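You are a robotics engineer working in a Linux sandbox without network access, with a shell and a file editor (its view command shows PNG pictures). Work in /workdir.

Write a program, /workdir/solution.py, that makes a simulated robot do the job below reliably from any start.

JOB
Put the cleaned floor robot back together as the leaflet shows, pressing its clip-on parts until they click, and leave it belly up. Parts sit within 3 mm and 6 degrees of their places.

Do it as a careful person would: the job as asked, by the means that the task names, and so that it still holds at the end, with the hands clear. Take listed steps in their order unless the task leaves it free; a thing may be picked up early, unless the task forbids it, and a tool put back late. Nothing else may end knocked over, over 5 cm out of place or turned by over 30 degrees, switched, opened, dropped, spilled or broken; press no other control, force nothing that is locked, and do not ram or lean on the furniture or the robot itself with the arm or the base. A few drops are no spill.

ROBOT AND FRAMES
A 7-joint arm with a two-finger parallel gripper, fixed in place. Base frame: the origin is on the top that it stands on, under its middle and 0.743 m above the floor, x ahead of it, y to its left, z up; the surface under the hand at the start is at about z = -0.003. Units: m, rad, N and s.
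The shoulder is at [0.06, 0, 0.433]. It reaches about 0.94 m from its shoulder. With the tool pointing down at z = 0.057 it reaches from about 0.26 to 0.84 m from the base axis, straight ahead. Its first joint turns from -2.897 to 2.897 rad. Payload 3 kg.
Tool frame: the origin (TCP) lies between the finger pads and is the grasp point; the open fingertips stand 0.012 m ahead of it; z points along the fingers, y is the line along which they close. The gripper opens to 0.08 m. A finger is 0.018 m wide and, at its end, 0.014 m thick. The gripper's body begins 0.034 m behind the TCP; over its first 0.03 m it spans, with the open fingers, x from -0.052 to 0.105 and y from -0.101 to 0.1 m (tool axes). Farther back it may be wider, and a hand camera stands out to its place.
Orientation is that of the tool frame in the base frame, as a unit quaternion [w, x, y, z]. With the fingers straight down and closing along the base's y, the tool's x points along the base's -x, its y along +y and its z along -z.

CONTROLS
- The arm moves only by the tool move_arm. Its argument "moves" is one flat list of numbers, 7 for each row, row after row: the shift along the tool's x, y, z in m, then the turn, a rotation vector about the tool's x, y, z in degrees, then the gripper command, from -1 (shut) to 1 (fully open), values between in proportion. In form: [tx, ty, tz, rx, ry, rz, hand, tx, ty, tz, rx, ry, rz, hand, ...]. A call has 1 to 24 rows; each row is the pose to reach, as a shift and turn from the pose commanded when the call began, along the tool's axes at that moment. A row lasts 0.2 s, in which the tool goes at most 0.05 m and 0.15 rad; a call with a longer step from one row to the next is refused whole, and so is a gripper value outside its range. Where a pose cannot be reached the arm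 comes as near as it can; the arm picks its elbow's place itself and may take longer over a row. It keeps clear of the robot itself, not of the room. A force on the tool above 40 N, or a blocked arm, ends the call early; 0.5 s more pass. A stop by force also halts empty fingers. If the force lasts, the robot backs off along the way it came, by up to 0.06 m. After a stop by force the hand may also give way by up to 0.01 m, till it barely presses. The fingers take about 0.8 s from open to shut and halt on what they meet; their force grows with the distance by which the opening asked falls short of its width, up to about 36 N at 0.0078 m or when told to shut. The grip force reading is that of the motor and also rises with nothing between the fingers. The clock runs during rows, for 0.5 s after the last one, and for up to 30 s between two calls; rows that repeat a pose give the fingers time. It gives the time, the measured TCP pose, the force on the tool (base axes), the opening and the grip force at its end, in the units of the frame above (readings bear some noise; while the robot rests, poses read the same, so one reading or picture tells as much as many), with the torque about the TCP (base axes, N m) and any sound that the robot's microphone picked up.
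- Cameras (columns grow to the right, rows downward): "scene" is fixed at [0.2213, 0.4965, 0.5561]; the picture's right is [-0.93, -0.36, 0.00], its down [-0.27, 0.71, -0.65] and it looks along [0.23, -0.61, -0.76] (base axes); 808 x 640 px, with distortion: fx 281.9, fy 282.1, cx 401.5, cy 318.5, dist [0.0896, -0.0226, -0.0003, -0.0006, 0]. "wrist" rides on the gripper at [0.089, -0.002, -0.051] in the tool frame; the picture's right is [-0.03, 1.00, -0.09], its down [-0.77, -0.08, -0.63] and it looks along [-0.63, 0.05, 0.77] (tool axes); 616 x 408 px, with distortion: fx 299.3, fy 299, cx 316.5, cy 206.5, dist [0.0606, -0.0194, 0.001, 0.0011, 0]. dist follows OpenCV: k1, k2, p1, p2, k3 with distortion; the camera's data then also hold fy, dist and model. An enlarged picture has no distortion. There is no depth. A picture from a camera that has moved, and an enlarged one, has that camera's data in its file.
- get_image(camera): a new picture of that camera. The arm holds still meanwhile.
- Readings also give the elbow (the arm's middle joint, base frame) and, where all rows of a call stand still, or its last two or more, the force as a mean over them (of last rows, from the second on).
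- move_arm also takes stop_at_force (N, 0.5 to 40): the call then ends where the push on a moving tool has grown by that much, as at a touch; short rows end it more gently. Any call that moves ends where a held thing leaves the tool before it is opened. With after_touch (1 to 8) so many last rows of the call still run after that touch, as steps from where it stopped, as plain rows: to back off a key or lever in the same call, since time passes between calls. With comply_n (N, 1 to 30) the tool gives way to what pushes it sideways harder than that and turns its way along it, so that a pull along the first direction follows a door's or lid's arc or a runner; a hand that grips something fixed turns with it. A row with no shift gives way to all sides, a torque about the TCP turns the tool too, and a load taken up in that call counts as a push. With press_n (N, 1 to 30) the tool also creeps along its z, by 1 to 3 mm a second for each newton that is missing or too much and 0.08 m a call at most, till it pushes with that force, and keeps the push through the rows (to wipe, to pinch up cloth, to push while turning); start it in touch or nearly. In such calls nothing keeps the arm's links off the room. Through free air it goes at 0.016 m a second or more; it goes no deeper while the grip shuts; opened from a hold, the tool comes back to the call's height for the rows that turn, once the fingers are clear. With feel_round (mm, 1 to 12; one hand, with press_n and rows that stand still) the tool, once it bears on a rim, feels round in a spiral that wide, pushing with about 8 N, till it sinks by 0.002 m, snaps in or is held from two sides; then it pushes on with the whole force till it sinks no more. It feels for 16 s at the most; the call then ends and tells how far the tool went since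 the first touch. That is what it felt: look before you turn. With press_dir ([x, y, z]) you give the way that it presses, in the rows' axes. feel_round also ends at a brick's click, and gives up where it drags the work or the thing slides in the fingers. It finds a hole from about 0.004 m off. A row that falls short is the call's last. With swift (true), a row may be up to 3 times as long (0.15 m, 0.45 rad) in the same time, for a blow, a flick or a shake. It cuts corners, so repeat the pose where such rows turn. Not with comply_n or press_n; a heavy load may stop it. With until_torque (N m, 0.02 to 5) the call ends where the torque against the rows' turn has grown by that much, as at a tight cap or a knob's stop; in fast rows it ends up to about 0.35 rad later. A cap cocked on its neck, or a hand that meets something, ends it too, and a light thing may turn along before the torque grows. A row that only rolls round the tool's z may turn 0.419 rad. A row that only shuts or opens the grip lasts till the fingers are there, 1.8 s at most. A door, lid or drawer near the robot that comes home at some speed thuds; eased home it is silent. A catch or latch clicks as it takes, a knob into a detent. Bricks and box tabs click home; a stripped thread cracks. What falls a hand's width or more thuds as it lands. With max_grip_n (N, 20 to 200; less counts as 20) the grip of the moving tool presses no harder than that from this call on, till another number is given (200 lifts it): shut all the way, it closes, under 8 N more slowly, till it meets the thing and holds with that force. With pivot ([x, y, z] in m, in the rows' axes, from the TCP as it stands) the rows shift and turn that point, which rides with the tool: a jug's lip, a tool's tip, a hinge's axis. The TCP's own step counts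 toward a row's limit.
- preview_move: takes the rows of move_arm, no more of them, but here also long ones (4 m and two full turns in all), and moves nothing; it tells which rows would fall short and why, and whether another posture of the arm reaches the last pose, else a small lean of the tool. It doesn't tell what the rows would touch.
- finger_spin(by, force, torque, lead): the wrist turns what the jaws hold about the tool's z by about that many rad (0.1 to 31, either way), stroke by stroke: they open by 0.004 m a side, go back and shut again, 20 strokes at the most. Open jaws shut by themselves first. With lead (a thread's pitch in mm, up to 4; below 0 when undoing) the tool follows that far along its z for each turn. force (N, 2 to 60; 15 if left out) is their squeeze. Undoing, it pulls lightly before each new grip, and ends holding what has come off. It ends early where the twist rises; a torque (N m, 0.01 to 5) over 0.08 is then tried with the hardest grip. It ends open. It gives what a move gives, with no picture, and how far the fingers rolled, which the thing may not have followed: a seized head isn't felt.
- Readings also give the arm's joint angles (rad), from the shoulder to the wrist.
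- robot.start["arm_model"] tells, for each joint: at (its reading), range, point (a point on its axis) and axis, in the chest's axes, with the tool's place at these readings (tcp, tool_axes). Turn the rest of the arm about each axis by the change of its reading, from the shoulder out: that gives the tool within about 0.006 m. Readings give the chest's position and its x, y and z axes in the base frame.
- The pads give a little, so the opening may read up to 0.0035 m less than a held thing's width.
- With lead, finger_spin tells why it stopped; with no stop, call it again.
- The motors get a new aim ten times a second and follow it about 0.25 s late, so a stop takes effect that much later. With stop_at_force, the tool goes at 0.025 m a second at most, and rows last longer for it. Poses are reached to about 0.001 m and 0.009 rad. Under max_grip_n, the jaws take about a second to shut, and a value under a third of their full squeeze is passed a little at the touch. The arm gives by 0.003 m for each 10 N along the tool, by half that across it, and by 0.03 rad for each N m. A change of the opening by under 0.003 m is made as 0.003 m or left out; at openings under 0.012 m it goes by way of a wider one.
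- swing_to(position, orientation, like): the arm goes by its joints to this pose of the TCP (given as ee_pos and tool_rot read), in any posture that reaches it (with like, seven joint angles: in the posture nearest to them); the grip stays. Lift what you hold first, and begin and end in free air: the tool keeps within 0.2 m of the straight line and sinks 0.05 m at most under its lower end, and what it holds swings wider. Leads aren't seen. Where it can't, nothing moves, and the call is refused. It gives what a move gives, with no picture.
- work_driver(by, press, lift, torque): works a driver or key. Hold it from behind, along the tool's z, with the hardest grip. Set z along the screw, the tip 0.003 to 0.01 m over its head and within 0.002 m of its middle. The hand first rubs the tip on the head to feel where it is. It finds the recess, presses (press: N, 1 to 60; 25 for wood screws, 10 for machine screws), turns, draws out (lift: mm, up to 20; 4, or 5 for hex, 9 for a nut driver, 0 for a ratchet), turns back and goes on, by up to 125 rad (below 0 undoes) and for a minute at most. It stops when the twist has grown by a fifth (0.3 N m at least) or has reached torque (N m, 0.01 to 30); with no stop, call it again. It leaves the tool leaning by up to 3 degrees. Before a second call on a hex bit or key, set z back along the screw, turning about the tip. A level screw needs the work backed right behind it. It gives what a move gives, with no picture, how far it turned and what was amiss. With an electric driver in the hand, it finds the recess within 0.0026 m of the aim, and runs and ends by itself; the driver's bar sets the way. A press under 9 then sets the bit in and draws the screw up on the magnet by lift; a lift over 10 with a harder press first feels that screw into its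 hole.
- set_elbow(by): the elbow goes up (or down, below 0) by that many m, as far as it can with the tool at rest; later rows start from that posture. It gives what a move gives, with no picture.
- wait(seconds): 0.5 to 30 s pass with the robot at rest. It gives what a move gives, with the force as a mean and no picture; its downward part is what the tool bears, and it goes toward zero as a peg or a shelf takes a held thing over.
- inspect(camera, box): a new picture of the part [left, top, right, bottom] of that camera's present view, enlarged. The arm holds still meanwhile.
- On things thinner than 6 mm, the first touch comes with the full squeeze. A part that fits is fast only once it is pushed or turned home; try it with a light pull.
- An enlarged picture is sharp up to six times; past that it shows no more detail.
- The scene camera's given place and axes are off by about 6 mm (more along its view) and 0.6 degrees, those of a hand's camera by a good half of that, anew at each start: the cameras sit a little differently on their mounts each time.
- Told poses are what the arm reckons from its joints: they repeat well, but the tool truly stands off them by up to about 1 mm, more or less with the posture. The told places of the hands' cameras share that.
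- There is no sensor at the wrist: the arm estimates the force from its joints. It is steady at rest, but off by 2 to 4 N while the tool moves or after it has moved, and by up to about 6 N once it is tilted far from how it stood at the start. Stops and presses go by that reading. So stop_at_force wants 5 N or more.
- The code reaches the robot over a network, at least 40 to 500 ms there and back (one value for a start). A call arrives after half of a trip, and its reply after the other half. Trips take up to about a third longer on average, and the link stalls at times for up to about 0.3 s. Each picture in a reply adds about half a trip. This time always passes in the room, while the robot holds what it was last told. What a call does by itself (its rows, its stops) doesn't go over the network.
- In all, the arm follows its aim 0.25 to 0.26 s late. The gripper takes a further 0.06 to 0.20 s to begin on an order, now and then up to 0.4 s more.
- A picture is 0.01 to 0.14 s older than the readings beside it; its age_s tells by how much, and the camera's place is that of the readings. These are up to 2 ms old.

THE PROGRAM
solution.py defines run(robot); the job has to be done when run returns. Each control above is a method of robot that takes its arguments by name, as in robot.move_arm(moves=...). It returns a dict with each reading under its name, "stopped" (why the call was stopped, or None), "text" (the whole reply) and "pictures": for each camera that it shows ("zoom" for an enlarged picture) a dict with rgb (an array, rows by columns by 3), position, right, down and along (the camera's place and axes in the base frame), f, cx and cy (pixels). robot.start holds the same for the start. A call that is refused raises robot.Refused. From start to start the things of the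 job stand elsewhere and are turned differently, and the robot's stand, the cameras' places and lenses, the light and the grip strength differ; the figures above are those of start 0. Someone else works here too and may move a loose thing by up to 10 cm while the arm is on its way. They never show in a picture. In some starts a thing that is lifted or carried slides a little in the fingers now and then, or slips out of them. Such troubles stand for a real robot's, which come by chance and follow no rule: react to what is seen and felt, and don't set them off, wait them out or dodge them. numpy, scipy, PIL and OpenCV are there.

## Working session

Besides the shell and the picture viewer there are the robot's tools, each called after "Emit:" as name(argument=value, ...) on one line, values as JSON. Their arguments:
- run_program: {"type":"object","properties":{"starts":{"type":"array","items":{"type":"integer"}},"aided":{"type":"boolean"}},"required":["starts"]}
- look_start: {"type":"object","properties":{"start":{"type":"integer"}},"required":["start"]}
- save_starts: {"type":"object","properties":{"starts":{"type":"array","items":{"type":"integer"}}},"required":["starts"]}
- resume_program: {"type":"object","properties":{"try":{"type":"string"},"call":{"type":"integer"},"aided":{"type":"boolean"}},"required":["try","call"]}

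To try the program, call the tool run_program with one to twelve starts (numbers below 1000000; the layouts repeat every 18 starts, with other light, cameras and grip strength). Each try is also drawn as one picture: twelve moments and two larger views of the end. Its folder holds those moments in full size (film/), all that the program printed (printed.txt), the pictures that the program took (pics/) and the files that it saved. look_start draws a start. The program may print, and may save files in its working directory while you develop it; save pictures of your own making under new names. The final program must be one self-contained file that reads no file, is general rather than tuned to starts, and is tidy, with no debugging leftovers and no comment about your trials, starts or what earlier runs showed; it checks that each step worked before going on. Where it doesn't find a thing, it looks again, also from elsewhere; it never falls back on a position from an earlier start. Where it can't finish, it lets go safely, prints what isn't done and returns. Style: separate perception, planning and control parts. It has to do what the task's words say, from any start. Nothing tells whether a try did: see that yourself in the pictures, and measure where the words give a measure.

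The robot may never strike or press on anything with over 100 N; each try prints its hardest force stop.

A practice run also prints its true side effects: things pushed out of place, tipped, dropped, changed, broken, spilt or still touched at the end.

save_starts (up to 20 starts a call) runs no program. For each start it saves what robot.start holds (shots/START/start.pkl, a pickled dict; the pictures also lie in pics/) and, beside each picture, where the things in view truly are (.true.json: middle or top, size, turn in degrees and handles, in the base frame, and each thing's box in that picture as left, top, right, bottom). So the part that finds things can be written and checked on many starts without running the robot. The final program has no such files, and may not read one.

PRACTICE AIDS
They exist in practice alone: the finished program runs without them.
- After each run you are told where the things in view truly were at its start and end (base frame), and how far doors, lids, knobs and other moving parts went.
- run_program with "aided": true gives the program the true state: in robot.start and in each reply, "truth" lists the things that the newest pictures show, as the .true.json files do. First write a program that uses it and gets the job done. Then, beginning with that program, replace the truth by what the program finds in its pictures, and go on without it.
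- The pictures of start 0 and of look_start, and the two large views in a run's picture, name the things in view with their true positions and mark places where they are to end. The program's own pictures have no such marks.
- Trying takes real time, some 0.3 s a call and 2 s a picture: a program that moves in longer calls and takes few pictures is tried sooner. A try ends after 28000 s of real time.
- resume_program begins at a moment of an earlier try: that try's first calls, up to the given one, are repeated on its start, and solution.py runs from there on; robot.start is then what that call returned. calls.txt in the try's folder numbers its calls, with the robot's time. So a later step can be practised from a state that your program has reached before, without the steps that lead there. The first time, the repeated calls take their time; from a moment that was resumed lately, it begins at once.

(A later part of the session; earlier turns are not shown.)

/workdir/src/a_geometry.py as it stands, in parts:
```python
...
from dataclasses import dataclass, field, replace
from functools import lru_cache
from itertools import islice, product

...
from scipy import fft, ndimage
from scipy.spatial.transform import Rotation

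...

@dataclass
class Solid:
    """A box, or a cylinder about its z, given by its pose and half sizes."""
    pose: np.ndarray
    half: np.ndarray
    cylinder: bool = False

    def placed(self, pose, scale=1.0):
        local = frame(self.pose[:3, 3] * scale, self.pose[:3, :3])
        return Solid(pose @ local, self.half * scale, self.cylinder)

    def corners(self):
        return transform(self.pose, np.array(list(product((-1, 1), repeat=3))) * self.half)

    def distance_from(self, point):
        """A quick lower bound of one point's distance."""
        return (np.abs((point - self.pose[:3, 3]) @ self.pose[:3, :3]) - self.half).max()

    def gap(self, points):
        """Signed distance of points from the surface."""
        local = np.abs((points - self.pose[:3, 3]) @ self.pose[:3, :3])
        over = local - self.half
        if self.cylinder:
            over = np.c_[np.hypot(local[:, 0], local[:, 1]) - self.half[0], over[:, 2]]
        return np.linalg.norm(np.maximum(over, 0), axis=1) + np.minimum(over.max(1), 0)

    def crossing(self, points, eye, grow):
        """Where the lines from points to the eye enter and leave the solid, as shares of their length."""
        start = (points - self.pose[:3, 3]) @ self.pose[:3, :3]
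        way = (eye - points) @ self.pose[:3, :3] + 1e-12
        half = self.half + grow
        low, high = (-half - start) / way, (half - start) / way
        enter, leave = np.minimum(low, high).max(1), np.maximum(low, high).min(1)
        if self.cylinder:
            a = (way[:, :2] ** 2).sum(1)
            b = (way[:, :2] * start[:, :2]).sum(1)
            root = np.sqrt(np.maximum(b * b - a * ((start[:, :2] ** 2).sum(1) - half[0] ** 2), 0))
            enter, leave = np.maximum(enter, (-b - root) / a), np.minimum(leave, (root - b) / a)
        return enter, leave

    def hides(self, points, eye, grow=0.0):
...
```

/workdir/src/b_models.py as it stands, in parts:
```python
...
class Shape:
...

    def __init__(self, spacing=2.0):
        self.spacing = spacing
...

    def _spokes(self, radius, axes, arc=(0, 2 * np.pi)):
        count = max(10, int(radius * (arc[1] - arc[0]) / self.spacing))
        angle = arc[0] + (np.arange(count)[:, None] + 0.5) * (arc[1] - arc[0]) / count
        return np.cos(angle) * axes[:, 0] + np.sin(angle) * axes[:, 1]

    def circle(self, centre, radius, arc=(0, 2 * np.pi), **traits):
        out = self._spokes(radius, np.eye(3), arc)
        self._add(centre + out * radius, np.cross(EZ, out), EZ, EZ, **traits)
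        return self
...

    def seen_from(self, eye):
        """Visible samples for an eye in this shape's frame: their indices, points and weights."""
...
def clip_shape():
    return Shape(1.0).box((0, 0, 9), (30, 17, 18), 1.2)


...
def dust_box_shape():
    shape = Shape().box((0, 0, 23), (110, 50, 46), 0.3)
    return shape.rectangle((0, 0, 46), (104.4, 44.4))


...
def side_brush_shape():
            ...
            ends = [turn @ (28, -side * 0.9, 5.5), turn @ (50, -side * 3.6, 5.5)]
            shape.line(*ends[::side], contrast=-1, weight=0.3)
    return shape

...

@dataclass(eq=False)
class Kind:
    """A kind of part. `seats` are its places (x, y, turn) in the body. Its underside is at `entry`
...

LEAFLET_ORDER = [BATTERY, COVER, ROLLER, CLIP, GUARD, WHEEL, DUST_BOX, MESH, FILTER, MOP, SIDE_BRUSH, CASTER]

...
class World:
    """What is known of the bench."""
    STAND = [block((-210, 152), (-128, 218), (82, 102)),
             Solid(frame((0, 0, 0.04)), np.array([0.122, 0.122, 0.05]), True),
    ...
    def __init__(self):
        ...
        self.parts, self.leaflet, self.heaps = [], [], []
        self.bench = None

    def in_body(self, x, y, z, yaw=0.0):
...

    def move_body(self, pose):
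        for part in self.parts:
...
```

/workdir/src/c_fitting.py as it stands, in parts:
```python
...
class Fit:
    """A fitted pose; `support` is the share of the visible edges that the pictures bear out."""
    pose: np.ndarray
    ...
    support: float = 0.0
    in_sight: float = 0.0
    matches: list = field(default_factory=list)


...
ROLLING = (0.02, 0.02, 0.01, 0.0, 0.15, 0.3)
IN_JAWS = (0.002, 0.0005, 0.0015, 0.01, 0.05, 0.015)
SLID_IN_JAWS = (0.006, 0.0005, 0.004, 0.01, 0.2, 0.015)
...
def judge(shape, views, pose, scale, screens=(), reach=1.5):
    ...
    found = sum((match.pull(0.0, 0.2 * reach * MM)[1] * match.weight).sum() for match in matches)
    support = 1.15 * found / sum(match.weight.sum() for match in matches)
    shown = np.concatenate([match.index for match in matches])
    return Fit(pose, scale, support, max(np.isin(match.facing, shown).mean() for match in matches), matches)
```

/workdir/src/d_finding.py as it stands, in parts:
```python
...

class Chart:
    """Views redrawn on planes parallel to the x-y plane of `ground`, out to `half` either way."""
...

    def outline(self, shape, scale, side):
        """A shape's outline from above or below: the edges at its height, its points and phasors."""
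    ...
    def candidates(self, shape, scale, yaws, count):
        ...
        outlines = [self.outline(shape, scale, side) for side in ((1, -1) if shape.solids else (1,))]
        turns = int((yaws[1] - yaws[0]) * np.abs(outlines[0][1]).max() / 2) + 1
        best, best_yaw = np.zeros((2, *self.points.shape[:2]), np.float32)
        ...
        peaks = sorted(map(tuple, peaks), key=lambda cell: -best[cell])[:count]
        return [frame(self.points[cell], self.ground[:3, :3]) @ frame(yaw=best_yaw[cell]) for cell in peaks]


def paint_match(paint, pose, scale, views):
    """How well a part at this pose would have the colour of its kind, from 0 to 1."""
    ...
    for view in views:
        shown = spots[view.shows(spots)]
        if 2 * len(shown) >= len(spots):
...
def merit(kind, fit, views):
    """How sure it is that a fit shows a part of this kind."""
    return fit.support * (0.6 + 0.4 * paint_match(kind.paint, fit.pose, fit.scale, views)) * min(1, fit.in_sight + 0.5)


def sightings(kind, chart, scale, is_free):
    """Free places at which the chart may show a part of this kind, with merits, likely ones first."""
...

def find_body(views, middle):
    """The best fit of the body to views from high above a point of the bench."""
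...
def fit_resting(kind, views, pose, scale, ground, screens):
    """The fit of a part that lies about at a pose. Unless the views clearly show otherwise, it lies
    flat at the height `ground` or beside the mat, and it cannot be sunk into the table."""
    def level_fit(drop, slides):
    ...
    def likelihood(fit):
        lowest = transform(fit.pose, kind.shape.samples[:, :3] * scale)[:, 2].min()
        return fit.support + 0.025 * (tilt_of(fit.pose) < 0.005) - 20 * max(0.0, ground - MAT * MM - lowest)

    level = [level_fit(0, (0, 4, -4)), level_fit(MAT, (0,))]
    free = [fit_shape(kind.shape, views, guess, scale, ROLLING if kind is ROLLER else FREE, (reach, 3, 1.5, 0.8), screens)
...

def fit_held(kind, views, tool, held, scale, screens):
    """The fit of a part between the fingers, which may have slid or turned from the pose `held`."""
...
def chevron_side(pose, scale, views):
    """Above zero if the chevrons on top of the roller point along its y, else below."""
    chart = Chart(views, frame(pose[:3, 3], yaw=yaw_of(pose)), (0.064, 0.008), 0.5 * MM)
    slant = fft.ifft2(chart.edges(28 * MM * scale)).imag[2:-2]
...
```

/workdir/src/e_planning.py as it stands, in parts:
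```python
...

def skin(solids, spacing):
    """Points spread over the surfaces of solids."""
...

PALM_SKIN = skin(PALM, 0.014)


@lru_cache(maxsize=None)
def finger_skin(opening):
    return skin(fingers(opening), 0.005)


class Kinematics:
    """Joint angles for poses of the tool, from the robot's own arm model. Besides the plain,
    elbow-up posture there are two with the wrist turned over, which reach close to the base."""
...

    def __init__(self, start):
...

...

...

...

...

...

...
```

View /workdir/v.png

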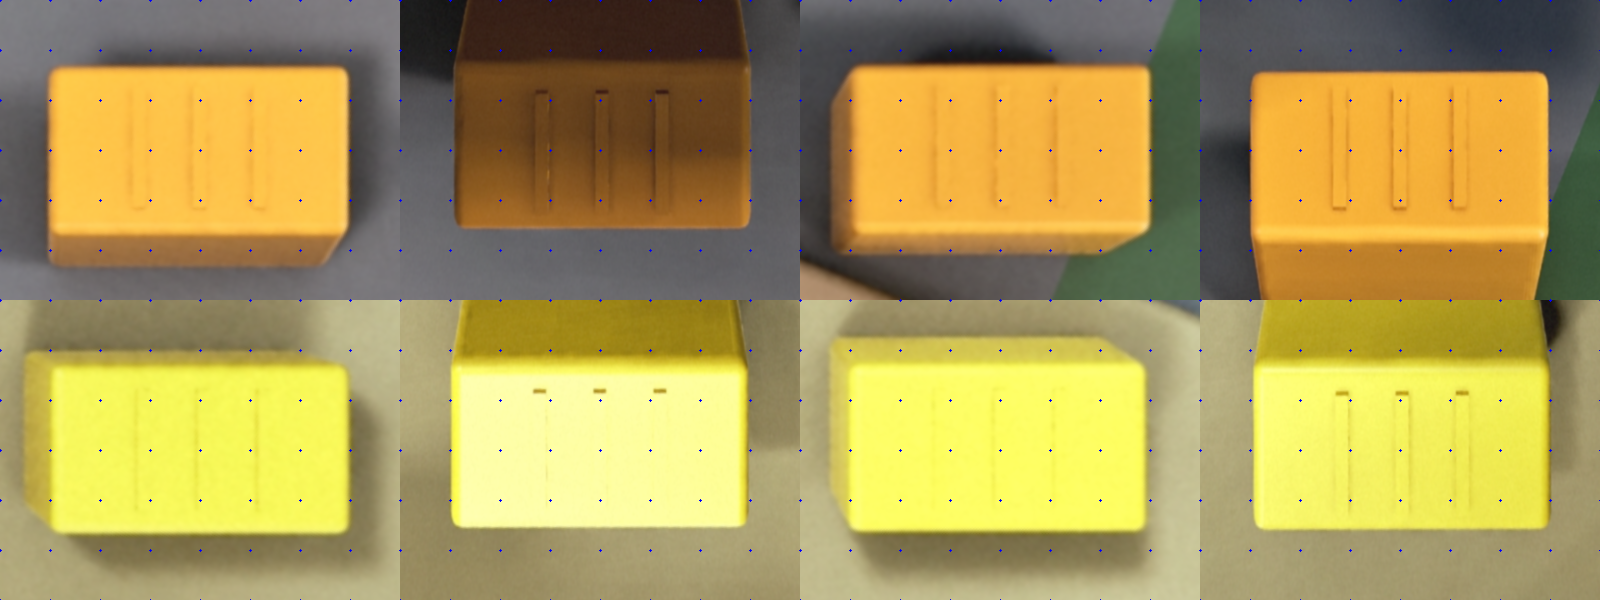

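```bash
cd /workdir && rm -rf src_025 && cp -r src src_025 && python3 - <<'E'
exec(open('dev/ed.py').read())
# ---------- geometry
s=open(E_).read(); i=s.index('def skin('); j=s.index('PALM_SKIN =')
moved=s[i:j]; open(E_,'w').write(s[:i]+s[j:]); open(A,'a').write(moved)
# ---------- models
sub(B,'''    def seen_from(self, eye):''','''    @cached_property
    def extent(self):
        """Points all over the shape."""
        return np.vstack([skin(self.solids, 0.005), self.samples[:, :3]])

    @cached_property
    def core(self):
        return self.extent[:, 2].max() / 2 * EZ

    def seen_from(self, eye):''')
sub(A,'from functools import lru_cache','from functools import cached_property, lru_cache')
sub(B,'''    def circle(self, centre, radius, arc=(0, 2 * np.pi), **traits):
        out = self._spokes(radius, np.eye(3), arc)
        self._add(centre + out * radius, np.cross(EZ, out), EZ, EZ, **traits)''','''    def circle(self, centre, radius, face=EZ, **traits):
        out = self._spokes(radius, rotation(swing(EZ, face)))
        self._add(centre + out * radius, np.cross(face, out), face, face, **traits)''')
sub(B,'''    def _spokes(self, radius, axes, arc=(0, 2 * np.pi)):
        count = max(10, int(radius * (arc[1] - arc[0]) / self.spacing))
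        angle = arc[0] + (np.arange(count)[:, None] + 0.5) * (arc[1] - arc[0]) / count''','''    def _spokes(self, radius, axes):
        count = max(10, int(2 * np.pi * radius / self.spacing))
        angle = (np.arange(count)[:, None] + 0.5) * 2 * np.pi / count''')
sub(B,'''    return Shape(1.0).box((0, 0, 9), (30, 17, 18), 1.2)
''','''    shape = Shape(1.0).box((0, 0, 9), (30, 17, 18), 1.2)
    for x in (-6, 0, 6):
        shape.rectangle((x, 0, 18.2), (1.4, 12), weight=0.4)
    return shape
''')
sub(B,'''    return shape.rectangle((0, 0, 46), (104.4, 44.4))
''','''    shape.solids = [block((-55, 55), (-25, 25), (0, 3))]
    for side in (-1, 1):
        shape.solids += [block((side * 52.2, side * 55), (-25, 25), (0, 46)), block((-55, 55), (side * 22.2, side * 25), (0, 46))]
    return shape.rectangle((0, 0, 46), (104.4, 44.4))
''')
sub(B,'''            shape.line(*ends[::side], contrast=-1, weight=0.3)
    return shape''','''            shape.line(*ends[::side], weight=0.3, contrast=-1).line(*ends[::-side], -EZ, -EZ, weight=0.3, contrast=-1)
    return shape.circle((0, 0, 1), 4.2, -EZ, weight=2, contrast=-1, owner=1)''')
span(B,'@dataclass(eq=False)\nclass Kind','LEAFLET_ORDER =','''@dataclass
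class Handle:
    """Where the fingers can take a part that has tumbled: the axis along which they close, the width
    between them and a grid of points to close on."""
    axis: np.ndarray
    width: float
    xs: tuple
    ys: tuple
    zs: tuple


@dataclass(eq=False)
class Kind:
    """A kind of part, coloured `top` from above and `flank` otherwise. `seats` are its places
    (x, y, turn) in the body. Its underside is at `entry` as it meets the rim of its seat and at `home`
    once it sits; gripping fingers have to stay above `floor`. `push` is where fingertips press it home.
    It `spins` if its seat does not fix its angle; `period` is the turn after which its shape is the same."""
    name: str
    shape: Shape
    top: Paint
    flank: Paint
    seats: list
    entry: float
    home: float
    floor: float
    push: Grip
    grips: list
    handles: list
    clicks: bool = False
    spins: bool = False
    period: float = np.pi


ALONG, ACROSS = 0.0, np.pi / 2
OFF_CENTRE = ((20, 0), (-20, 0), (40, 0), (-40, 0))
BLUE, GREEN, ORANGE, YELLOW = (188, 240), (90, 160), (12, 40), (44, 68)
BLACK, GREY, WHITE = (0, 0.75), (0.8, 1.15), (1.1, 3)
BODY, BODY_HULL, LEAFLET = body_shape(), body_hull(), leaflet_shape()

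BATTERY = Kind(
    "battery pack", battery_shape(),
    top=Paint((-31, 31), (-10, 0, 10), 38, BLUE, (0.1, 1)), flank=Paint((-31, 31), (0,), 19, BLUE, (0.1, 1), (0.4, 3)),
    seats=[(0, -70.1, 0)], entry=63, home=25, floor=63, push=Grip(ALONG, 0, 37),
    grips=[Grip(ACROSS, 38, 24), Grip(ALONG, 76, 24), Grip(ACROSS, 38, 24, OFF_CENTRE[:2], seats=False),
           Grip(ALONG, 76, 27, ((0, 10), (0, -10)), seats=False)],
    handles=[Handle(EX, 76, (0,), (-8, 8), (11, 27)), Handle(EY, 38, (-24, 0, 24), (0,), (11, 27)),
             Handle(EZ, 38, (-24, 0, 24), (-8, 8), (19,))])
COVER = Kind(
    "battery cover", cover_shape(),
    top=Paint((-35, 0, 35), (-24, 24), 3, GREEN, (0.04, 0.25)), flank=Paint((-20, 20), (0,), 1.5, GREEN, (0.04, 0.25), (0.4, 3)),
    seats=[(0, -70.1, 0)], entry=66, home=63, floor=66, push=Grip(ALONG, 0, 15), clicks=True,
    grips=[Grip(ACROSS, 12, 5), Grip(ALONG, 40, 5)],
    handles=[Handle(EY, 74, (-38, 0, 38), (0,), (1.5,)), Handle(EZ, 3, (-36, 36), (-26, 0, 26), (1.5,))])
ROLLER = Kind(
    "brush roller", roller_shape(),
    top=Paint((-60, -30, 0, 30, 60), (-5, 5), 27, ORANGE, (0.4, 2)), flank=Paint((-50, 0, 50), (0,), 16, ORANGE, (0.4, 2)),
    seats=[(0, 12, 0)], entry=53.5, home=41, floor=63, push=Grip(ALONG, 0, 31),
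    grips=[Grip(ACROSS, 31, 8.5), Grip(ACROSS, 31, 10, OFF_CENTRE, seats=False),
           Grip(ACROSS, 7, 11.5, ((88, 0), (-88, 0)), seats=False)],
    handles=[Handle(EY, 31, (-55, 0, 55), (0,), (16,))])
CLIP = Kind(
    "axle clip", clip_shape(),
    top=Paint((-8, 0, 8), (-2, 2), 18, YELLOW, (0.28, 2), (0.9, 3)), flank=Paint((-8, 0, 8), (0,), 9, YELLOW, (0.28, 2)),
    seats=[(-93.1, 12, ACROSS), (93.1, 12, ACROSS)], entry=66, home=60, floor=66, push=Grip(ALONG, 0, 18), clicks=True,
    grips=[Grip(ALONG, 30, 8), Grip(ACROSS, 17, 5, seats=False)],
    handles=[Handle(EX, 30, (0,), (-3, 3), (6, 12)), Handle(EY, 17, (-8, 0, 8), (0,), (6, 12))])
GUARD = Kind(
    "brush guard", guard_shape(),
    top=Paint((0,), (-9, 0, 9), 23, ORANGE, (0.3, 2)), flank=Paint((-60, -20, 20, 60), (-33.5, 33.5), 5),
    seats=[(0, 12, 0)], entry=66, home=63, floor=66, push=Grip(ACROSS, 0, 23), clicks=True,
    grips=[Grip(ALONG, 14, 13.6), Grip(ACROSS, 32, 13.6)],
    handles=[Handle(EY, 74, (-65, 0, 65), (0,), (5,)), Handle(EZ, 10.5, (-60, 60), (-33.5, 33.5), (5.25,))])
WHEEL = Kind(
    "wheel module", wheel_shape(),
    top=Paint((-35, 0, 35), (-9, 9), 44, saturation=(0, 0.2), brightness=BLACK),
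    flank=Paint((-25, 0, 25), (0,), 22, saturation=(0, 0.2), brightness=BLACK),
    seats=[(-126.2, 12, ACROSS), (126.2, 12, ACROSS)], entry=66, home=22, floor=78, push=Grip(ACROSS, 0, 66), clicks=True,
    grips=[Grip(ACROSS, 18, 48)],
    handles=[Handle(EY, 30.9, (-28, 0, 28), (0,), (10, 32)), Handle(EZ, 65.5, (0,), (-3, 3), (32.75,))])
DUST_BOX = Kind(
    "dust box", dust_box_shape(),
    top=Paint((-35, 0, 35), (-10, 10), 25, brightness=GREY), flank=Paint((-35, 0, 35), (0,), 23),
    seats=[(0, 82, 0)], entry=66, home=30, floor=75, push=Grip(ACROSS, 41, 46.5),
    grips=[Grip(ACROSS, 50, 30), Grip(ACROSS, 50, 30, OFF_CENTRE, seats=False),
           Grip(ALONG, 2.8, 32, ((53.6, 0), (-53.6, 0)), seats=False)],
    handles=[Handle(EY, 50, (-42, 0, 42), (0,), (10, 36)), Handle(EZ, 46, (-50, 50), (-20, 20), (23,))])
MESH = Kind(
    "mesh screen", mesh_shape(),
    top=Paint((-10, 0, 10), (0,), 17, ORANGE, (0.2, 2)), flank=Paint((-30, 0, 30), (-19, 19), 2.4, ORANGE, (0.2, 2)),
    seats=[(0, 82, 0)], entry=76, home=50, floor=76, push=Grip(ALONG, 0, 19.5),
    grips=[Grip(ALONG, 32, 7), Grip(ACROSS, 8, 7)],
    handles=[Handle(EY, 42, (-40, 0, 40), (0,), (2.4,)), Handle(EZ, 4.8, (-42, 42), (-14, 14), (2.4,))])
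FILTER = Kind(
    "pleated filter", filter_shape(),
    top=Paint((-40, 0, 40), (-12, 12), 17, brightness=WHITE), flank=Paint((-30, 0, 30), (0,), 2, brightness=BLACK),
    seats=[(0, 82, 0)], entry=76, home=70, floor=76, push=Grip(ACROSS, 43, 17.4),
    grips=[Grip(ACROSS, 50, 6), Grip(ACROSS, 50, 6, OFF_CENTRE, seats=False)],
    handles=[Handle(EY, 50, (-42, 0, 42), (0,), (11,)), Handle(EZ, 16.7, (-42, 42), (-14, 14), (8.3,))])
MOP = Kind(
    "mop plate", mop_shape(),
    top=Paint((-80, -40, 0, 40, 80), (-6, 6), 16, BLUE, (0.22, 0.5)), flank=Paint((-80, -30, 30, 80), (0,), 1, brightness=(0, 3)),
    seats=[(0, 129.1, 0)], entry=74, home=66, floor=67, push=Grip(ALONG, 0, 16), clicks=True,
    grips=[Grip(ACROSS, 32, 4, ((70, 0), (-70, 0))), Grip(ACROSS, 32, 4, ((0, 0), *OFF_CENTRE), seats=False)],
    handles=[Handle(EY, 32, (-80, 0, 80), (0,), (5, 11)), Handle(EZ, 16, (-80, 80), (-6, 6), (8,))])
SIDE_BRUSH = Kind(
    "side brush", side_brush_shape(),
    top=Paint((-4, 4), (-4, 4), 16, brightness=WHITE), flank=Paint((-6, 6), (-6, 6), 1),
    seats=[(-108.1, -104.2, 0), (108.1, -104.2, 0)], entry=77.2, home=67.3, floor=67.3, push=Grip(ALONG, 0, 16),
    clicks=True, spins=True, period=2 * np.pi / 3,
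    grips=[Grip(turn, 24, 8.8) for turn in np.radians([30, 90, 150])],
    handles=[Handle(rotation(EZ * turn) @ EX, 24, (0,), (0,), (4, 8, 12)) for turn in np.radians([30, 90, 150])])
CASTER = Kind(
    "ball caster", caster_shape(),
    top=Paint((-3, 3), (-3, 3), 30, brightness=WHITE), flank=Paint((-4, 4), (-4, 4), 12),
    seats=[(0, -127.3, 0)], entry=66, home=54, floor=67, push=Grip(ALONG, 0, 32.4), clicks=True, period=np.pi / 6,
    grips=[Grip(turn, 27.8, 12) for turn in np.radians(range(0, 180, 30))],
    handles=[Handle(EY, 27.8, (0,), (0,), (8, 16))])

''')
sub(B,'''    """What is known of the bench."""
''','''    """What is known of the bench. Parts of the kinds in `tumbled` may lie anywhere and any way up."""
''')
sub(B,'''        self.bench = None
''','''        self.bench, self.tumbled = None, set()
''')
sub(B,'''    def move_body(self''','''    def core_of(self, kind, pose):
        return transform(pose, kind.shape.core * self.scale)

    def foot_of(self, kind, pose):
        """The height of what a part at this pose lies on."""
        return pose[2, 3] if tilt_of(pose) < 0.25 else transform(pose, kind.shape.extent * self.scale)[:, 2].min()

    def has_room(self, kind, pose, *without):
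        """Whether nothing known lies where a part of this kind would."""
        spine = transform(pose, np.outer((-0.6, 0, 0.6), kind.shape.solids[0].half[0] * EX) + 0.009 * EZ)
        twins = [self.core_of(kind, part.pose) for part in self.parts if part.kind is kind and part not in without]
        return (clearance(spine, self.tall() + self.hull() + self.kit(*without)) > (-0.004 if kind in self.tumbled else 0.005)
                and all(np.linalg.norm(twin - self.core_of(kind, pose)) > 0.014 for twin in twins))

    def move_body(self''')
# ---------- fitting
sub(C,'''`support` is the share of the visible edges that the pictures bear out."""''','''`support` is the share of the visible edges that the pictures bear out,
    `evidence` the length of those less that of the others."""''')
sub(C,'''    in_sight: float = 0.0
''','''    in_sight: float = 0.0
    evidence: float = 0.0
''')
sub(C,'''    support = 1.15 * found / sum(match.weight.sum() for match in matches)
    shown = np.concatenate([match.index for match in matches])
    return Fit(pose, scale, support, max(np.isin(match.facing, shown).mean() for match in matches), matches)''','''    total = sum(match.weight.sum() for match in matches)
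    shown = np.concatenate([match.index for match in matches])
    in_sight = max(np.isin(match.facing, shown).mean() for match in matches)
    return Fit(pose, scale, 1.15 * found / total, in_sight, 2.3 * found - total, matches)''')
sub(C,'''IN_JAWS = (0.002''','''TUMBLED = (0.02, 0.02, 0.02, 0.3, 0.3, 0.3)
IN_JAWS = (0.002''')
# ---------- finding
span(D,'    def outline(self, shape','        turns = int','''    def outline(self, shape, scale, lie, side):
        """A lying shape's outline from above or below: the edges at its height, its points and phasors."""
        index, points, weight = shape.seen_from(10 * side * lie[2, :3])
        points, tangents = transform(lie, points * scale), shape.samples[index, 3:6] @ lie[:3, :3].T
        order = np.argsort(points[:, 2])
        height = points[order[np.searchsorted(np.cumsum(weight[order]), weight.sum() / 2)], 2]
        weight = weight * (np.abs(points[:, 2] - height) < 0.015 * scale + 0.03 * np.sin(tilt_of(lie)))
        eye = self.views[0].pose[2, 3] - self.ground[2, 3]
        spokes = points[:, :2] @ (1, 1j) * (eye - height) / (eye - points[:, 2]) / self.cell
        return self.edges(height), spokes, (tangents[:, :2] @ (1, 1j)) ** 2 * weight / weight.sum()

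    def candidates(self, shape, scale, yaws, count, lie=UPRIGHT):
        """The likeliest poses of a shape that lies on the ground as at `lie`, turned within a range."""
        outlines = [self.outline(shape, scale, lie, side) for side in ((1, -1) if shape.solids and lie is UPRIGHT else (1,))]
''')
sub(D,'@ frame(yaw=best_yaw[cell]) for cell in peaks]','@ frame(yaw=best_yaw[cell]) @ lie for cell in peaks]')
sub(D,'class Chart:','''UPRIGHT = np.eye(4)


class Chart:''')
span(D,'def paint_match','        shown = spots[','''def paint_match(kind, pose, scale, views):
    """How well a part at this pose would have the colour of its kind, from 0 to 1."""
    scores = [0.0]
    for view in views:
        paint = kind.top if unit(view.pose[:3, 3] - pose[:3, 3]) @ pose[:3, 2] > 0.3 else kind.flank
        spots = transform(pose, np.array(list(product(paint.xs, paint.ys, [paint.z]))) * MM * scale)
''')
sub(D,'paint_match(kind.paint,','paint_match(kind,',0)
span(D,'def sightings','def find_body','''@lru_cache(maxsize=None)
def lies_of(kind, scale):
    """Poses in which a part may have come to rest on the ground, a half right angle apart."""
    lies = [UPRIGHT]
    for x, y, z in product((-1, 0, 1), repeat=3):
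        distinct = (x, y) >= (0, 0) if kind.period == np.pi else y == 0
        if distinct and (x or y or z < 0) and (kind is not ROLLER or (y == 0 and z > 0)):
            axes = rotation(swing(unit((x, y + 1e-6, z)), EZ))
            lies.append(frame(-scale * np.r_[(axes @ kind.shape.core)[:2], (kind.shape.extent @ axes[2]).min()], axes))
    return lies


def fit_loosely(kind, views, pose, scale, reaches, screens):
    """A fit in which a part may turn about its core every way that shows."""
    shows = (1, 1, 1, kind is not ROLLER, 1, kind is not CASTER)
    return fit_shape(kind.shape, views, pose, scale, np.multiply(TUMBLED, shows), reaches, screens,
                     pivot=pose @ frame(kind.shape.core * scale))


def sightings(kind, chart, scale, has_room, lies=(UPRIGHT,)):
    """Poses at which the chart may show a part of this kind, with merits, likely ones first."""
    for lie in lies:
        yaws = (0, kind.period if abs(lie[2, 2]) > 0.99 else 2 * np.pi)
        poses = [pose for pose in chart.candidates(kind.shape, scale, yaws, 80, lie) if has_room(kind, pose)][:40]
        odds = [(0.1 + paint_match(kind, pose, scale, chart.views)) / (rank + 5) for rank, pose in enumerate(poses)]
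        for k in np.argsort(odds)[::-1][:6 if lie is UPRIGHT else 3]:
            views = [view for view in chart.views if view.shows(transform(poses[k], kind.shape.samples[::20, :3])).any()]
            fit = fit_shape(kind.shape, views, poses[k], scale, FLAT, (6, 4), chart.screens, pivot=poses[k] @ inverse(lie))
            if len(lies) > 1:
                fit = fit_loosely(kind, views, fit.pose, scale, (6, 4, 3, 2), chart.screens)
            else:
                fit = fit_shape(kind.shape, views, fit.pose, scale, RESTING, (3, 2), chart.screens)
            yield merit(kind, fit, views), fit.pose


''')
sub(D,'''def fit_held(''','''def fit_upright(kind, chart, pose, world):
    """The best fit of a part that lies the right way up, at or near a pose."""
    guesses = [pose] + chart.candidates(kind.shape, world.scale, (0, kind.period), 3)
    fits = [fit_resting(kind, chart.views, guess, world.scale, world.ground_under(guess), chart.screens) for guess in guesses]
    return max(fits, key=lambda fit: merit(kind, fit, chart.views) - 2 * distance(fit.pose, pose))


def fit_tumbled(kind, chart, views, pose, scale, has_room):
    """The best fit of a part that may lie any way up near a pose, to a chart and views from all round.
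    Where its outline leaves open which face is its top, the marks on its faces decide."""
    def worth(fit):
        return merit(kind, fit, views) * has_room(kind, fit.pose)

    sighted = sorted(sightings(kind, chart, scale, has_room, lies_of(kind, scale)), key=lambda sighting: -sighting[0])
    fits = []
    for guess, nearer in product([pose] + [guess for _, guess in sighted[:6]], (0, 0.015, -0.015)):
        guess = shifted(guess, nearer * unit(views[0].pose[:3, 3] - guess[:3, 3]))
        fits.append(fit_loosely(kind, views, guess, scale, (9, 6, 4, 2.5, 1.5), chart.screens))
    best, core = max(fits, key=worth), frame(kind.shape.core * scale)
    if kind is ROLLER:
        return best
    fits = [fit_loosely(kind, views, best.pose @ core @ frame(axes=rotation(turn * np.pi / 2)) @ inverse(core), scale,
                        (5, 3, 1.5, 0.8), chart.screens) for turn in (0 * EX, EX, 2 * EX, -EX, 2 * EY)]
    print([(round(float(worth(f)),2),round(float(f.evidence)),round(np.degrees(tilt_of(f.pose)))) for f in fits])  # TMP
    return max(fits, key=lambda fit: worth(fit) * max(fit.evidence, 1))


def fit_held(''')
sub(D,'''        lowest = transform(fit.pose, kind.shape.samples[:, :3] * scale)[:, 2].min()
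        return fit.support + 0.025 * (tilt_of(fit.pose) < 0.005) - 20 * max(0.0, ground - MAT * MM - lowest)

''','''        sunk = ground - transform(fit.pose, kind.shape.extent * scale)[:, 2].min()
        unsupported = np.clip(min(sunk, abs(sunk - MAT * MM)) - 1.5 * MM, 0, None)
        return fit.support + 0.025 * (tilt_of(fit.pose) < 0.005) - 20 * unsupported

    if tilt_of(pose) > 0.5:
        return fit_loosely(kind, views, pose, scale, (3, 1.5, 0.8), screens)
''')
sub(D,'''flat at the height `ground` or beside the mat, and it cannot be sunk into the table."""''','''flat, with its lowest point at the height `ground` or on the table beside the mat."""''')
# ---------- planning
sub(E_,'''the part between them (`pose`), with the width held and the opening on the way in."""''','''the part between them (`pose`), with the width held and the opening on the way in.
    `rest` is the pose, seen from its place, in which the part can be set down from this grasp."""''')
sub(E_,'''    cost: float
    crowding''','''    cost: float
    rest: np.ndarray
    crowding''')
sub(E_,'width + 2 * abs(aside), seats, cost))','width + 2 * abs(aside), seats, cost, UPRIGHT))')
sub(E_,'''def deepest(''','''def righted(extent, tool, width):
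    """How near to upright a part can be set down with the tool at this pose on it, the hand clear of
    the ground: that pose, and the angle still to go. One held by top and bottom is stood on end first."""
    axis = tool[:3, 1]
    goals = [0 * EY] if abs(axis[2]) < 0.5 else [EY * np.pi / 2, -EY * np.pi / 2]
    for angle, goal in product(np.radians(sorted(range(-130, 131, 10), key=abs)), goals):
        axes = rotation(goal) @ rotation(axis * angle)
        foot = extent[(extent @ axes[2]).argmin()]
        pose = frame(rotation(goal) @ foot * (1, 1, 0) - axes @ foot, axes)
        *up, height = (pose @ tool)[2]
        if up[2] < 0.02 and (PALM_SKIN @ up).min() + height > 0.007 and (finger_skin(width) @ up).min() + height > 0.002:
            return pose, abs(angle) + np.linalg.norm(goal)
    return None, np.inf


@lru_cache(maxsize=None)
def turning_grasps_of(kind, scale):
    """Grasps from all sides for a part that has tumbled; those that right it farthest come first."""
    grasps, solids = [], [solid.placed(UPRIGHT, scale) for solid in kind.shape.solids]
    for handle in kind.handles:
        width = round(handle.width * MM * scale, 3)
        for point, flip, pitch, (x, z) in product(product(handle.xs, handle.ys, handle.zs), (0, np.pi),
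                                                  np.radians(range(0, 360, 12)), ((0, 2), (0, 7), (6, 6), (-6, 6))):
            axes = rotation(swing(EY, handle.axis)) @ rotation(EY * pitch) @ rotation(EZ * flip)
            tool = frame(np.array(point) * MM * scale, axes) @ frame((-x * MM, 0, -z * MM))
            if (clearance(transform(tool, PALM_SKIN), solids, 0.005) > 0.004
                    and clearance(transform(tool, finger_skin(round(width + 0.003, 3))), solids, 0.001) > 0.0005):
                rest, angle = righted(kind.shape.extent * scale, tool, width)
                grasps.append(Grasp(tool, tool, width, width, False, 2 + 2 * angle + 0.02 * (abs(x) + z), rest))
    return sorted(grasps, key=lambda grasp: grasp.cost)


def deepest(''')
span(E_,'    def forearm_clearance','    def stance(','''    def forearm_clearance(self, joints):
        points = self.kinematics.forearm(joints)
        obstacles = self.world.tall() if points[:, 2].min() > 0.2 else self.obstacles(ground=np.inf)
        return clearance(points, obstacles, 0.1) - self.FOREARM_RADIUS

''')
sub(E_,'''    def viewpoints(self, points, away=0.22, heading=None, slants=(0.25, 0.5, 0, 0.75)):
        """Clear stances from which the camera sees all these points, if possible along `heading`."""
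        target, obstacles = points.mean(0), self.obstacles()
        if heading is None:
            heading = self.kinematics.to_polar(frame(target, DOWN))[1]
''','''    def bearing(self, point):
        return self.kinematics.to_polar(frame(point, DOWN))[1]

    def spots_to_search(self, on_body):
        """A grid of points just above the bench within reach, and above the body if asked for."""
        world, spots = self.world, []
        for x, y in product(range(-700, 701, 50), range(-450, 451, 50)):
            place = world.in_body(x, y, 0)
            spot = np.r_[place[:2, 3], world.ground_under(place) + 0.015]
            if (np.linalg.norm(spot - self.kinematics.shoulder) < 0.92 and (on_body or not world.over_body(place))
                    and not any(solid.hides(spot[None], spot + EZ, 0.015)[0] for solid in world.tall())):
                spots.append(spot)
        return np.array(spots)

    def viewpoints(self, points, away=0.22, veer=0.0, slants=(0.25, 0.5, 0, 0.75)):
        """Clear stances from which the camera sees all these points. If it can, it looks away from
        the base, turned by `veer`."""
        target, obstacles = points.mean(0), self.obstacles()
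        heading = self.bearing(target) + veer
''')
span(E_,'    def choose_grasp','            cost = grasp.cost +','''    def choose_grasp(self, part, pose, dearest=DEAREST, without=()):
        """The best grasp of a part that lies at a pose, or None."""
        kind, scale, best = part.kind, self.world.scale, None
        obstacles = [solid for solid in self.obstacles(part, *without, ground=self.world.foot_of(kind, pose))
                     if solid.distance_from(pose[:3, 3]) < 0.3]
        grasps = grasps_of(kind, scale) * int(tilt_of(pose) < 1.2)
        for grasp in grasps + (turning_grasps_of(kind, scale) if kind in self.world.tumbled else []):
            tool = pose @ grasp.entry
            stance = (grasp.cost < dearest and tool[2, 2] < -0.5 and clearance(transform(tool, PALM_SKIN), obstacles, MM) > 0
                      and self.stance(backed_off(tool, self.APPROACH), tool))
            if not stance:
                continue
            failures = sum(np.allclose(grasp.entry[:3, 2:], failed.entry[:3, 2:]) for failed in part.mishaps if pose is part.pose)
''')
sub(E_,'''    FOREARM_RADIUS = 0.065
''','''    FOREARM_RADIUS = 0.065
    DEAREST = 8.0
''')
sub(E_,'if grasp else 7, others)','if grasp else self.DEAREST, others)')
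sub(E_,'for turn in (0, 0.5, -0.5, 1, -1, 1.57, -1.57) if','for turn in np.radians(sorted(range(-150, 181, 30), key=abs)) if')
sub(E_,'''        tool = pose @ grasp.pose
        return bool''','''        tool = pose @ grasp.rest @ grasp.pose
        return bool''')
# ---------- control
sub(F,'''            else:
                raise Trouble("the arm refuses the way")''','''            elif not self.arm.move(route[0].pose) or distance(self.arm.pose, route.pop(0).pose) > 0.004:
                raise Trouble("the arm cannot go that way")''')
sub(F,'''        arm, tool = self.arm, part.pose @ grasp.entry
        arm.set_jaws(grasp.opening)
''','''        arm, world, planned = self.arm, self.world, part.pose @ grasp.entry
        foot = world.foot_of(part.kind, part.pose)
        tips = transform(planned, finger_skin(grasp.opening))[:, 2].min()
        tool = backed_off(planned, np.clip(min(foot, world.body[2, 3]) + 1.5 * MM - tips, 0, 4 * MM))
        arm.set_jaws(grasp.opening)
''')
sub(F,'(inverse(arm.pose) @ tool)[:3, 3] * (1, 0, 1))','(inverse(arm.pose) @ planned)[:3, 3] * (1, 0, 1))')
sub(F,'max(0.0, self.world.ground_under(part.pose) - part.pose[2, 3])','max(0.0, world.ground_under(part.pose) - foot)')
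# ---------- job
span(G,'    SURE, CONFIRMED','    def __init__','''    SURE, LIKELY, CONFIRMED, WORTH_A_LOOK = 0.85, 0.72, 0.62, 0.5

''')
sub(G,'''hand.arm, hand.planner, hand.world
''','''hand.arm, hand.planner, hand.world
        self.veers = cycle((0, 1.5, 0.7, -1.5))
''')
sub(A,'import islice, product','import cycle, islice, product')
sub(G,'''        self.locate_leaflet(self.locate_body())
        self.calibrate()
        views = self.search(LEAFLET_ORDER)''','''        views = self.locate_body()
        self.locate_leaflet(views)
        self.calibrate()
        views += self.search(LEAFLET_ORDER)''')
sub(G,'''            if self.face(world.in_body(aside, 280, 120)[:3, 3], 0.52, yaw_of(world.body) + np.pi / 2, (0.5, 0.25, 0)):''','''            target = world.in_body(aside, 280, 120)[:3, 3]
            if self.face(target, 0.52, yaw_of(world.body) + np.pi / 2 - self.planner.bearing(target), (0.5, 0.25, 0)):''')
sub(G,'''        azimuth = self.planner.kinematics.to_polar(frame(deck[:3, 3], DOWN))[1]
        for aside, turn,''','''        for aside, veer,''')
sub(G,'away, azimuth + turn, (slant','away, veer, (slant')
sub(G,'0.36, None, (0','0.36, 0, (0',0)
span(G,'    def is_free','    def confirm','''    def search(self, kinds, near=None):
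        """Looks for the missing parts of these kinds in widening rounds about a point, or else about the
        body's two sides. Doubtful sightings get a closer look. Returns the views taken from above."""
        world, seen, veer = self.world, [], next(self.veers)
        tumbled = bool(world.tumbled.intersection(kinds))
        spots = self.planner.spots_to_search(tumbled)
        middles = [world.in_body(x, -40, 0)[:3, 3] for x in (330, -330)] if near is None else [near]
        for radius in (0.22, 1) if near is None else (0.1, 0.25, 2):
            doubtful = []
            while any(map(world.lacks, kinds)):
                wanted = spots[cdist(spots[:, :2], np.array(middles)[:, :2]).min(1) < radius]
                if not len(wanted):
                    break
                target = wanted[np.exp(-(cdist(wanted, wanted) / 0.15) ** 2).sum(1).argmax()]
                views = self.camera.panorama() if self.face(target, 0.4, veer, (0, 0.25, 0.5)) else []
                spots = spots[~covered(spots, target, 0.18 if tumbled else 0.25, views, world.tall() + world.hull())]
                for height in (-3, DECK + 6)[:1 + tumbled] if views else ():
                    ground = frame((*target[:2], world.in_body(0, 0, height)[2, 3]))
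                    doubtful += self.spot(kinds, Chart(views, ground, (0.3, 0.3), screens=world.tall() + world.hull()))
                seen += views
            self.follow_up(doubtful)
        return seen

    def spot(self, kinds, chart):
        """Notes the missing parts that a chart clearly shows, and returns the doubtful sightings."""
        def may_lie(kind, pose):
            return chart.ground[2, 3] < world.ground_under(pose) + 0.02 and world.has_room(kind, pose)

        world, doubtful = self.world, []
        for kind in sorted(filter(world.lacks, kinds), key=lambda kind: kind is DUST_BOX):
            lies = lies_of(kind, world.scale) if kind in world.tumbled else [UPRIGHT]
            for sureness, pose in sightings(kind, chart, world.scale, may_lie, lies):
                if sureness > self.SURE and kind not in world.tumbled and world.has_room(kind, pose):
                    log("spotted", kind.name, sureness, off(kind, pose))  # DEV
                    world.parts.append(Part(kind, pose))
                elif sureness > self.WORTH_A_LOOK:
                    doubtful.append((sureness, Part(kind, pose)))
                if not world.lacks(kind):
                    break
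        return doubtful

    def follow_up(self, doubtful):
        """Examines the best few sightings of every kind that is still missing."""
        world, tried = self.world, []
        for sureness, part in sorted(doubtful, key=lambda sighting: -sighting[0]):
            core = world.core_of(part.kind, part.pose)
            same = [np.linalg.norm(core - other) for kind, other in tried if kind is part.kind]
            if world.lacks(part.kind) and len(same) < 4 and min(same, default=1) > 0.04 and world.has_room(part.kind, part.pose):
                log("doubtful", part.kind.name, sureness, off(part.kind, part.pose))  # DEV
                tried.append((part.kind, core))
                world.parts.append(part)
                self.examine(part)

    def look_at(self, points, *how):
        """Close views of these points, or none if the camera cannot get to see them."""
        return self.camera.picture_of(points, 30) if self.face(points, 0.22, *how) else []

    def examine(self, part):
        """Measures a loose part from close by, and from all round if it may have tumbled or one look
        leaves doubt. Returns the views. Forgets the part if it is not there."""
        world, kind, tumbled = self.world, part.kind, part.kind in self.world.tumbled
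        corners, screens = world.corners_of(kind.shape, part.pose), world.tall() + world.hull() + world.kit(part)
        views = self.look_at(corners, 0, (0, 0.25, 0.5)) if tumbled else self.look_at(corners)
        if views:
            ground = frame((*world.core_of(kind, part.pose)[:2], world.foot_of(kind, part.pose)))
            chart = Chart(views, ground, (0.13, 0.13), 1.5 * MM, screens)
            fit = fit_upright(kind, chart, part.pose, world)
            if tumbled or self.WORTH_A_LOOK < merit(kind, fit, views) < self.LIKELY:
                views = sum((self.look_at(corners, veer, (0.65, 0.4, 0.2)) for veer in (-1.6, 0, 1.6, 3.1)), views)
                fit = (fit_tumbled(kind, chart, views, part.pose, world.scale, lambda *where: world.has_room(*where, part)) if tumbled
                       else fit_resting(kind, views, fit.pose, world.scale, world.ground_under(fit.pose), screens))
            log("examined", kind.name, merit(kind, fit, views), fit.support, fit.in_sight, off(kind, fit.pose), show=fit)  # DEV
            if merit(kind, fit, views) > self.CONFIRMED:
                backwards = kind is ROLLER and chevron_side(fit.pose, world.scale, chart.views) < 0
                part.pose = fit.pose @ frame(yaw=np.pi * backwards)
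                return views
        world.parts.remove(part)
        return None

''')
sub(G,'for sureness, part in sorted(doubtful, key=lambda sighting: -sighting[0]):\n            core','for _, part in sorted(doubtful, key=lambda sighting: -sighting[0]):\n            core')
sub(G,'log("doubtful", part.kind.name, sureness,','log("doubtful", part.kind.name, _,')
sub(D,'def find_body','''def covered(spots, target, radius, views, screens):
    """Which spots a look at a target has dealt with: those next to it and those that its views show well."""
    def shown(points, *solids):
        return sum(view.shows(points, solids) for view in views) > 0

    away = np.linalg.norm((spots - target)[:, :2], axis=1)
    clear = np.all([shown(spots + 0.03 * way) for way in (EX, EY, -EX, -EY)] + [shown(spots, *screens)], 0)
    return (away < 0.03) | (away < radius) & clear


def find_body''')
sub(A,'from scipy.spatial.transform','from scipy.spatial.distance import cdist\nfrom scipy.spatial.transform')
sub(D,'chart = Chart(views, frame(pose[:3, 3], yaw=yaw_of(pose)), (0.064','chart = Chart(views, pose, (0.064')
span(G,'    def find(self','    def pick(','''    def find(self, kind):
        """A loose part of a kind, freshly measured, with the views of it."""
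        for _ in range(4):
            if self.world.lacks(kind):
                self.scout.search([kind], self.lost_at)
            if self.world.lacks(kind):
                self.world.tumbled.add(kind)
            for part in self.world.loose(kind)[:1]:
                self.lost_at = part.pose[:3, 3]
                views = self.scout.examine(part)
                if views:
                    return part, views
        raise Lost(f"the {kind.name} is nowhere to be seen")

''')
sub(F,'class Arm:','''class Lost(Exception):
    """The job cannot go on."""


class Arm:''')
sub(G,'''        self.hand.set_down(place)
''','''        self.hand.set_down(place @ grasp.rest)
''')
sub(G,'''            self.world.parts.remove(hand.load)
''','''            self.world.parts.remove(hand.load)
            self.world.tumbled.add(hand.load.kind)
''')
sub(G,'raise Trouble(f"the {kind.name} cannot be fitted")','raise Lost(f"the {kind.name} cannot be fitted")')
sub(G,'''        except Trouble as trouble:
            log("GAVE''','''        except (Lost, Trouble) as trouble:
            log("GAVE''')
sub(G,'ATTEMPTS = 8','ATTEMPTS = 14')
E
cat > dev/u1.py <<'E'
exec(open('dev/ck.py').read()); import time
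ims=[]
for s in (41,44,49):
    n=int(glob.glob(f'runs/023_start{s}/ck*.pkl')[0].split('ck')[-1][:-4]); job=load(f'023_start{s}',n); w=job.world; w.parts=[]
    for i,(name,t,P,m,sc,b) in enumerate(pickle.load(open(f'runs/023_start{s}/toppled.pkl','rb'))):
        if len(P)<2 or (len(sys.argv)>1 and not re.search(sys.argv[1],f'{s}/{i} {name} t{t["tilt"]}')): continue
        k=KINDS[name]; V=[View(p,m) for p in P]; w.tumbled={k}; t0=time.time()
        for v in V: v.screens=[q.placed(job.camera.tool_pose(v)) for q in fingers(.08)+PALM[:2]]
        g=frame((t['centre'][0]+.01,t['centre'][1]-.008,t['foot_top_z'][0]+.005))
        f=fit_tumbled(k,Chart(V[:1],g,(.13,.13),1.5*MM,w.tall()+w.hull()),V,g,sc,w.has_room)
        print(s,i,name,'true',t['tilt'],'fit',round(np.degrees(tilt_of(f.pose))),((w.core_of(k,f.pose)-t['centre'])*1e3).round(),round(merit(k,f,V),2),round(f.support,2),round(time.time()-t0),flush=True)
        ims+=draw(f)[:2]
grid(ims,6,(320,213))
E
python3 dev/u1.py | paste - - | awk -F'\t' '{print $2,$1}' | sed 's/), (/ | /g; s/,//g'
```

```text
41 0 axle clip true 90 fit 90 [-0. -1.  2.] 0.96 0.96 3 [(0.97 273 90 | 0.95 251 179 | 0.96 280 90 | 0.8 212 1 | 0.96 280 90)]
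41 1 battery pack true 86 fit 85 [-0. -0.  1.] 0.92 0.92 5 [(0.92 683 85 | 0.92 571 175 | 0.74 428 95 | 0.62 253 5 | 0.74 428 95)]
41 2 ball caster true 91 fit 92 [-0.  0.  2.] 0.95 0.95 5 [(0.95 291 92 | 0.62 72 98 | 0.66 104 82 | 0.64 88 82 | 0.66 103 81)]
41 3 side brush true 180 fit 180 [-1. 11.  1.] 0.93 0.93 6 [(0.93 793 180 | 0.41 -122 92 | 0.76 500 0 | 0.44 -85 82 | 0.52 38 5)]
41 4 wheel module true 90 fit 89 [-0. -1.  1.] 0.94 0.94 5 [(0.94 669 89 | 0.38 -177 174 | 0.44 -81 85 | 0.55 73 8 | 0.44 -87 84)]
41 5 dust box true 0 fit 0 [ 0. -0.  2.] 0.95 0.95 8 [(0.95 1788 0 | 0.82 890 91 | 0.93 1022 180 | 0.85 972 90 | 0.93 1022 180)]
41 6 mesh screen true 54 fit 54 [-0. -1.  1.] 0.96 0.96 6 [(0.96 1176 54 | 0.48 -22 86 | 0.53 45 125 | 0.48 -46 89 | 0.53 44 125)]
41 7 pleated filter true 90 fit 90 [ 0. -1.  2.] 0.93 0.93 8 [(0.93 881 90 | 0.39 -295 171 | 0.45 -101 90 | 0.26 -489 9 | 0.45 -103 90)]
41 8 battery cover true 9 fit 9 [-0. -1.  1.] 0.94 0.94 7 [(0.95 908 171 | 0.31 -339 95 | 0.94 1110 9 | 0.36 -230 86 | 0.94 1110 9)]
41 9 brush guard true 0 fit 0 [-0. -0.  2.] 0.9 0.9 13 [(0.9 3011 0 | 0.42 -427 93 | 0.64 1041 180 | 0.33 -524 91 | 0.64 1039 180)]
41 10 mop plate true 4 fit 4 [-0. -0.  1.] 0.94 0.94 8 [(0.94 882 4 | 0.53 56 91 | 0.51 748 169 | 0.59 170 83 | 0.51 744 169)]
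41 11 side brush true 0 fit 0 [ 6. -9.  1.] 0.91 0.91 7 [(0.91 663 0 | 0.4 -134 77 | 0.67 313 180 | 0.38 -149 79 | 0.48 -30 180)]
44 0 axle clip true 90 fit 89 [ 1.  1. -2.] 0.97 0.97 6 [(0.97 290 89 | 0.94 243 177 | 0.95 265 91 | 0.76 185 4 | 0.95 266 91)]
44 1 battery pack true 90 fit 89 [ 0. -0. -1.] 0.84 0.84 6 [(0.84 450 89 | 0.8 389 90 | 0.69 280 91 | 0.75 323 90 | 0.69 279 91)]
44 2 ball caster true 91 fit 91 [ 0.  0. -1.] 0.93 0.93 5 [(0.93 276 91 | 0.49 -6 96 | 0.61 67 93 | 0.54 26 90 | 0.61 69 94)]
44 3 side brush true 20 fit 20 [ -5. -10.  -0.] 0.91 0.91 9 [(0.91 634 20 | 0.37 -170 66 | 0.68 326 161 | 0.45 -60 95 | 0.55 89 162)]
44 4 wheel module true 0 fit 0 [ 1. -1. -2.] 0.92 0.92 7 [(0.92 445 0 | 0.52 24 89 | 0.44 -76 170 | 0.4 -107 91 | 0.43 -86 170)]
44 5 dust box true 9 fit 9 [ 1.  1. -3.] 0.89 0.89 10 [(0.89 1631 9 | 0.83 1165 84 | 0.87 980 171 | 0.84 1061 95 | 0.87 980 171)]
44 6 mesh screen true 10 fit 10 [ 1. -1. -1.] 0.95 0.95 8 [(0.95 1561 10 | 0.51 157 102 | 0.82 537 164 | 0.37 -13 84 | 0.82 537 164)]
44 7 pleated filter true 90 fit 90 [ 1. -0. -2.] 0.88 0.9 9 [(0.88 841 90 | 0.35 -391 172 | 0.54 101 94 | 0.23 -495 2 | 0.54 103 94)]
44 8 battery cover true 0 fit 0 [-0. -1. -1.] 0.85 0.85 7 [(0.86 739 180 | 0.36 -240 95 | 0.85 882 0 | 0.27 -422 92 | 0.85 882 0)]
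44 9 brush guard true 0 fit 0 [ 1.  1. -2.] 0.85 0.85 16 [(0.85 2613 0 | 0.3 -831 88 | 0.6 730 179 | 0.35 -681 93 | 0.6 731 179)]
44 10 mop plate true 17 fit 14 [ 1. -1. -2.] 0.91 0.91 8 [(0.91 805 14 | 0.4 291 124 | 0.51 605 168 | 0.59 223 74 | 0.51 603 168)]
44 11 axle clip true 90 fit 91 [ 0.  1. -2.] 0.88 0.88 4 [(0.88 210 177 | 0.87 216 89 | 0.71 149 3 | 0.88 234 91 | 0.71 149 3)]
44 12 side brush true 0 fit 0 [ 6. -9. -2.] 0.91 0.91 6 [(0.91 657 0 | 0.38 -154 92 | 0.66 301 180 | 0.37 -181 96 | 0.46 -67 180)]
49 0 axle clip true 90 fit 90 [-0. -0.  1.] 0.99 0.99 4 [(0.99 285 90 | 0.78 199 2 | 0.98 274 90 | 0.9 224 178 | 0.98 274 90)]
49 1 battery pack true 15 fit 15 [-1. -0.  1.] 0.97 0.97 5 [(0.97 1008 15 | 0.84 545 75 | 0.96 622 165 | 0.94 796 104 | 0.96 623 165)]
49 3 side brush true 180 fit 180 [ 3. 10.  2.] 0.93 0.93 8 [(0.93 791 180 | 0.46 -57 74 | 0.75 507 0 | 0.37 -174 90 | 0.53 54 4)]
49 4 wheel module true 0 fit 0 [ 0. -0.  0.] 0.94 0.94 6 [(0.94 578 0 | 0.51 16 91 | 0.51 14 167 | 0.44 -84 97 | 0.51 13 167)]
49 5 dust box true 8 fit 8 [1. 0. 0.] 0.91 0.91 8 [(0.91 1752 8 | 0.79 900 84 | 0.9 1096 172 | 0.81 1115 97 | 0.9 1097 172)]
49 6 mesh screen true 23 fit 23 [-0. -0.  1.] 0.93 0.93 7 [(0.93 1403 23 | 0.39 30 107 | 0.64 282 162 | 0.3 -40 57 | 0.64 280 161)]
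49 7 pleated filter true 0 fit 2 [-1. -1.  1.] 0.79 0.79 8 [(0.79 775 2 | 0.52 51 89 | 0.41 405 177 | 0.59 191 94 | 0.41 409 177)]
49 8 battery cover true 0 fit 1 [-1. -1.  1.] 0.92 0.92 6 [(0.93 924 179 | 0.34 -288 91 | 0.92 1093 1 | 0.4 -178 85 | 0.92 1093 1)]
49 9 brush guard true 0 fit 0 [0. 0. 1.] 0.87 0.87 15 [(0.87 2715 0 | 0.29 -712 90 | 0.58 593 180 | 0.37 -663 89 | 0.58 591 180)]
49 10 mop plate true 0 fit 5 [-1. -1.  2.] 0.9 0.9 12 [(0.9 784 5 | 0.4 344 107 | 0.53 799 179 | 0.69 380 79 | 0.53 799 179)]
49 11 axle clip true 90 fit 91 [0. 1. 1.] 0.96 0.96 5 [(0.96 242 91 | 0.87 186 176 | 0.93 232 89 | 0.75 158 4 | 0.93 232 89)]
```

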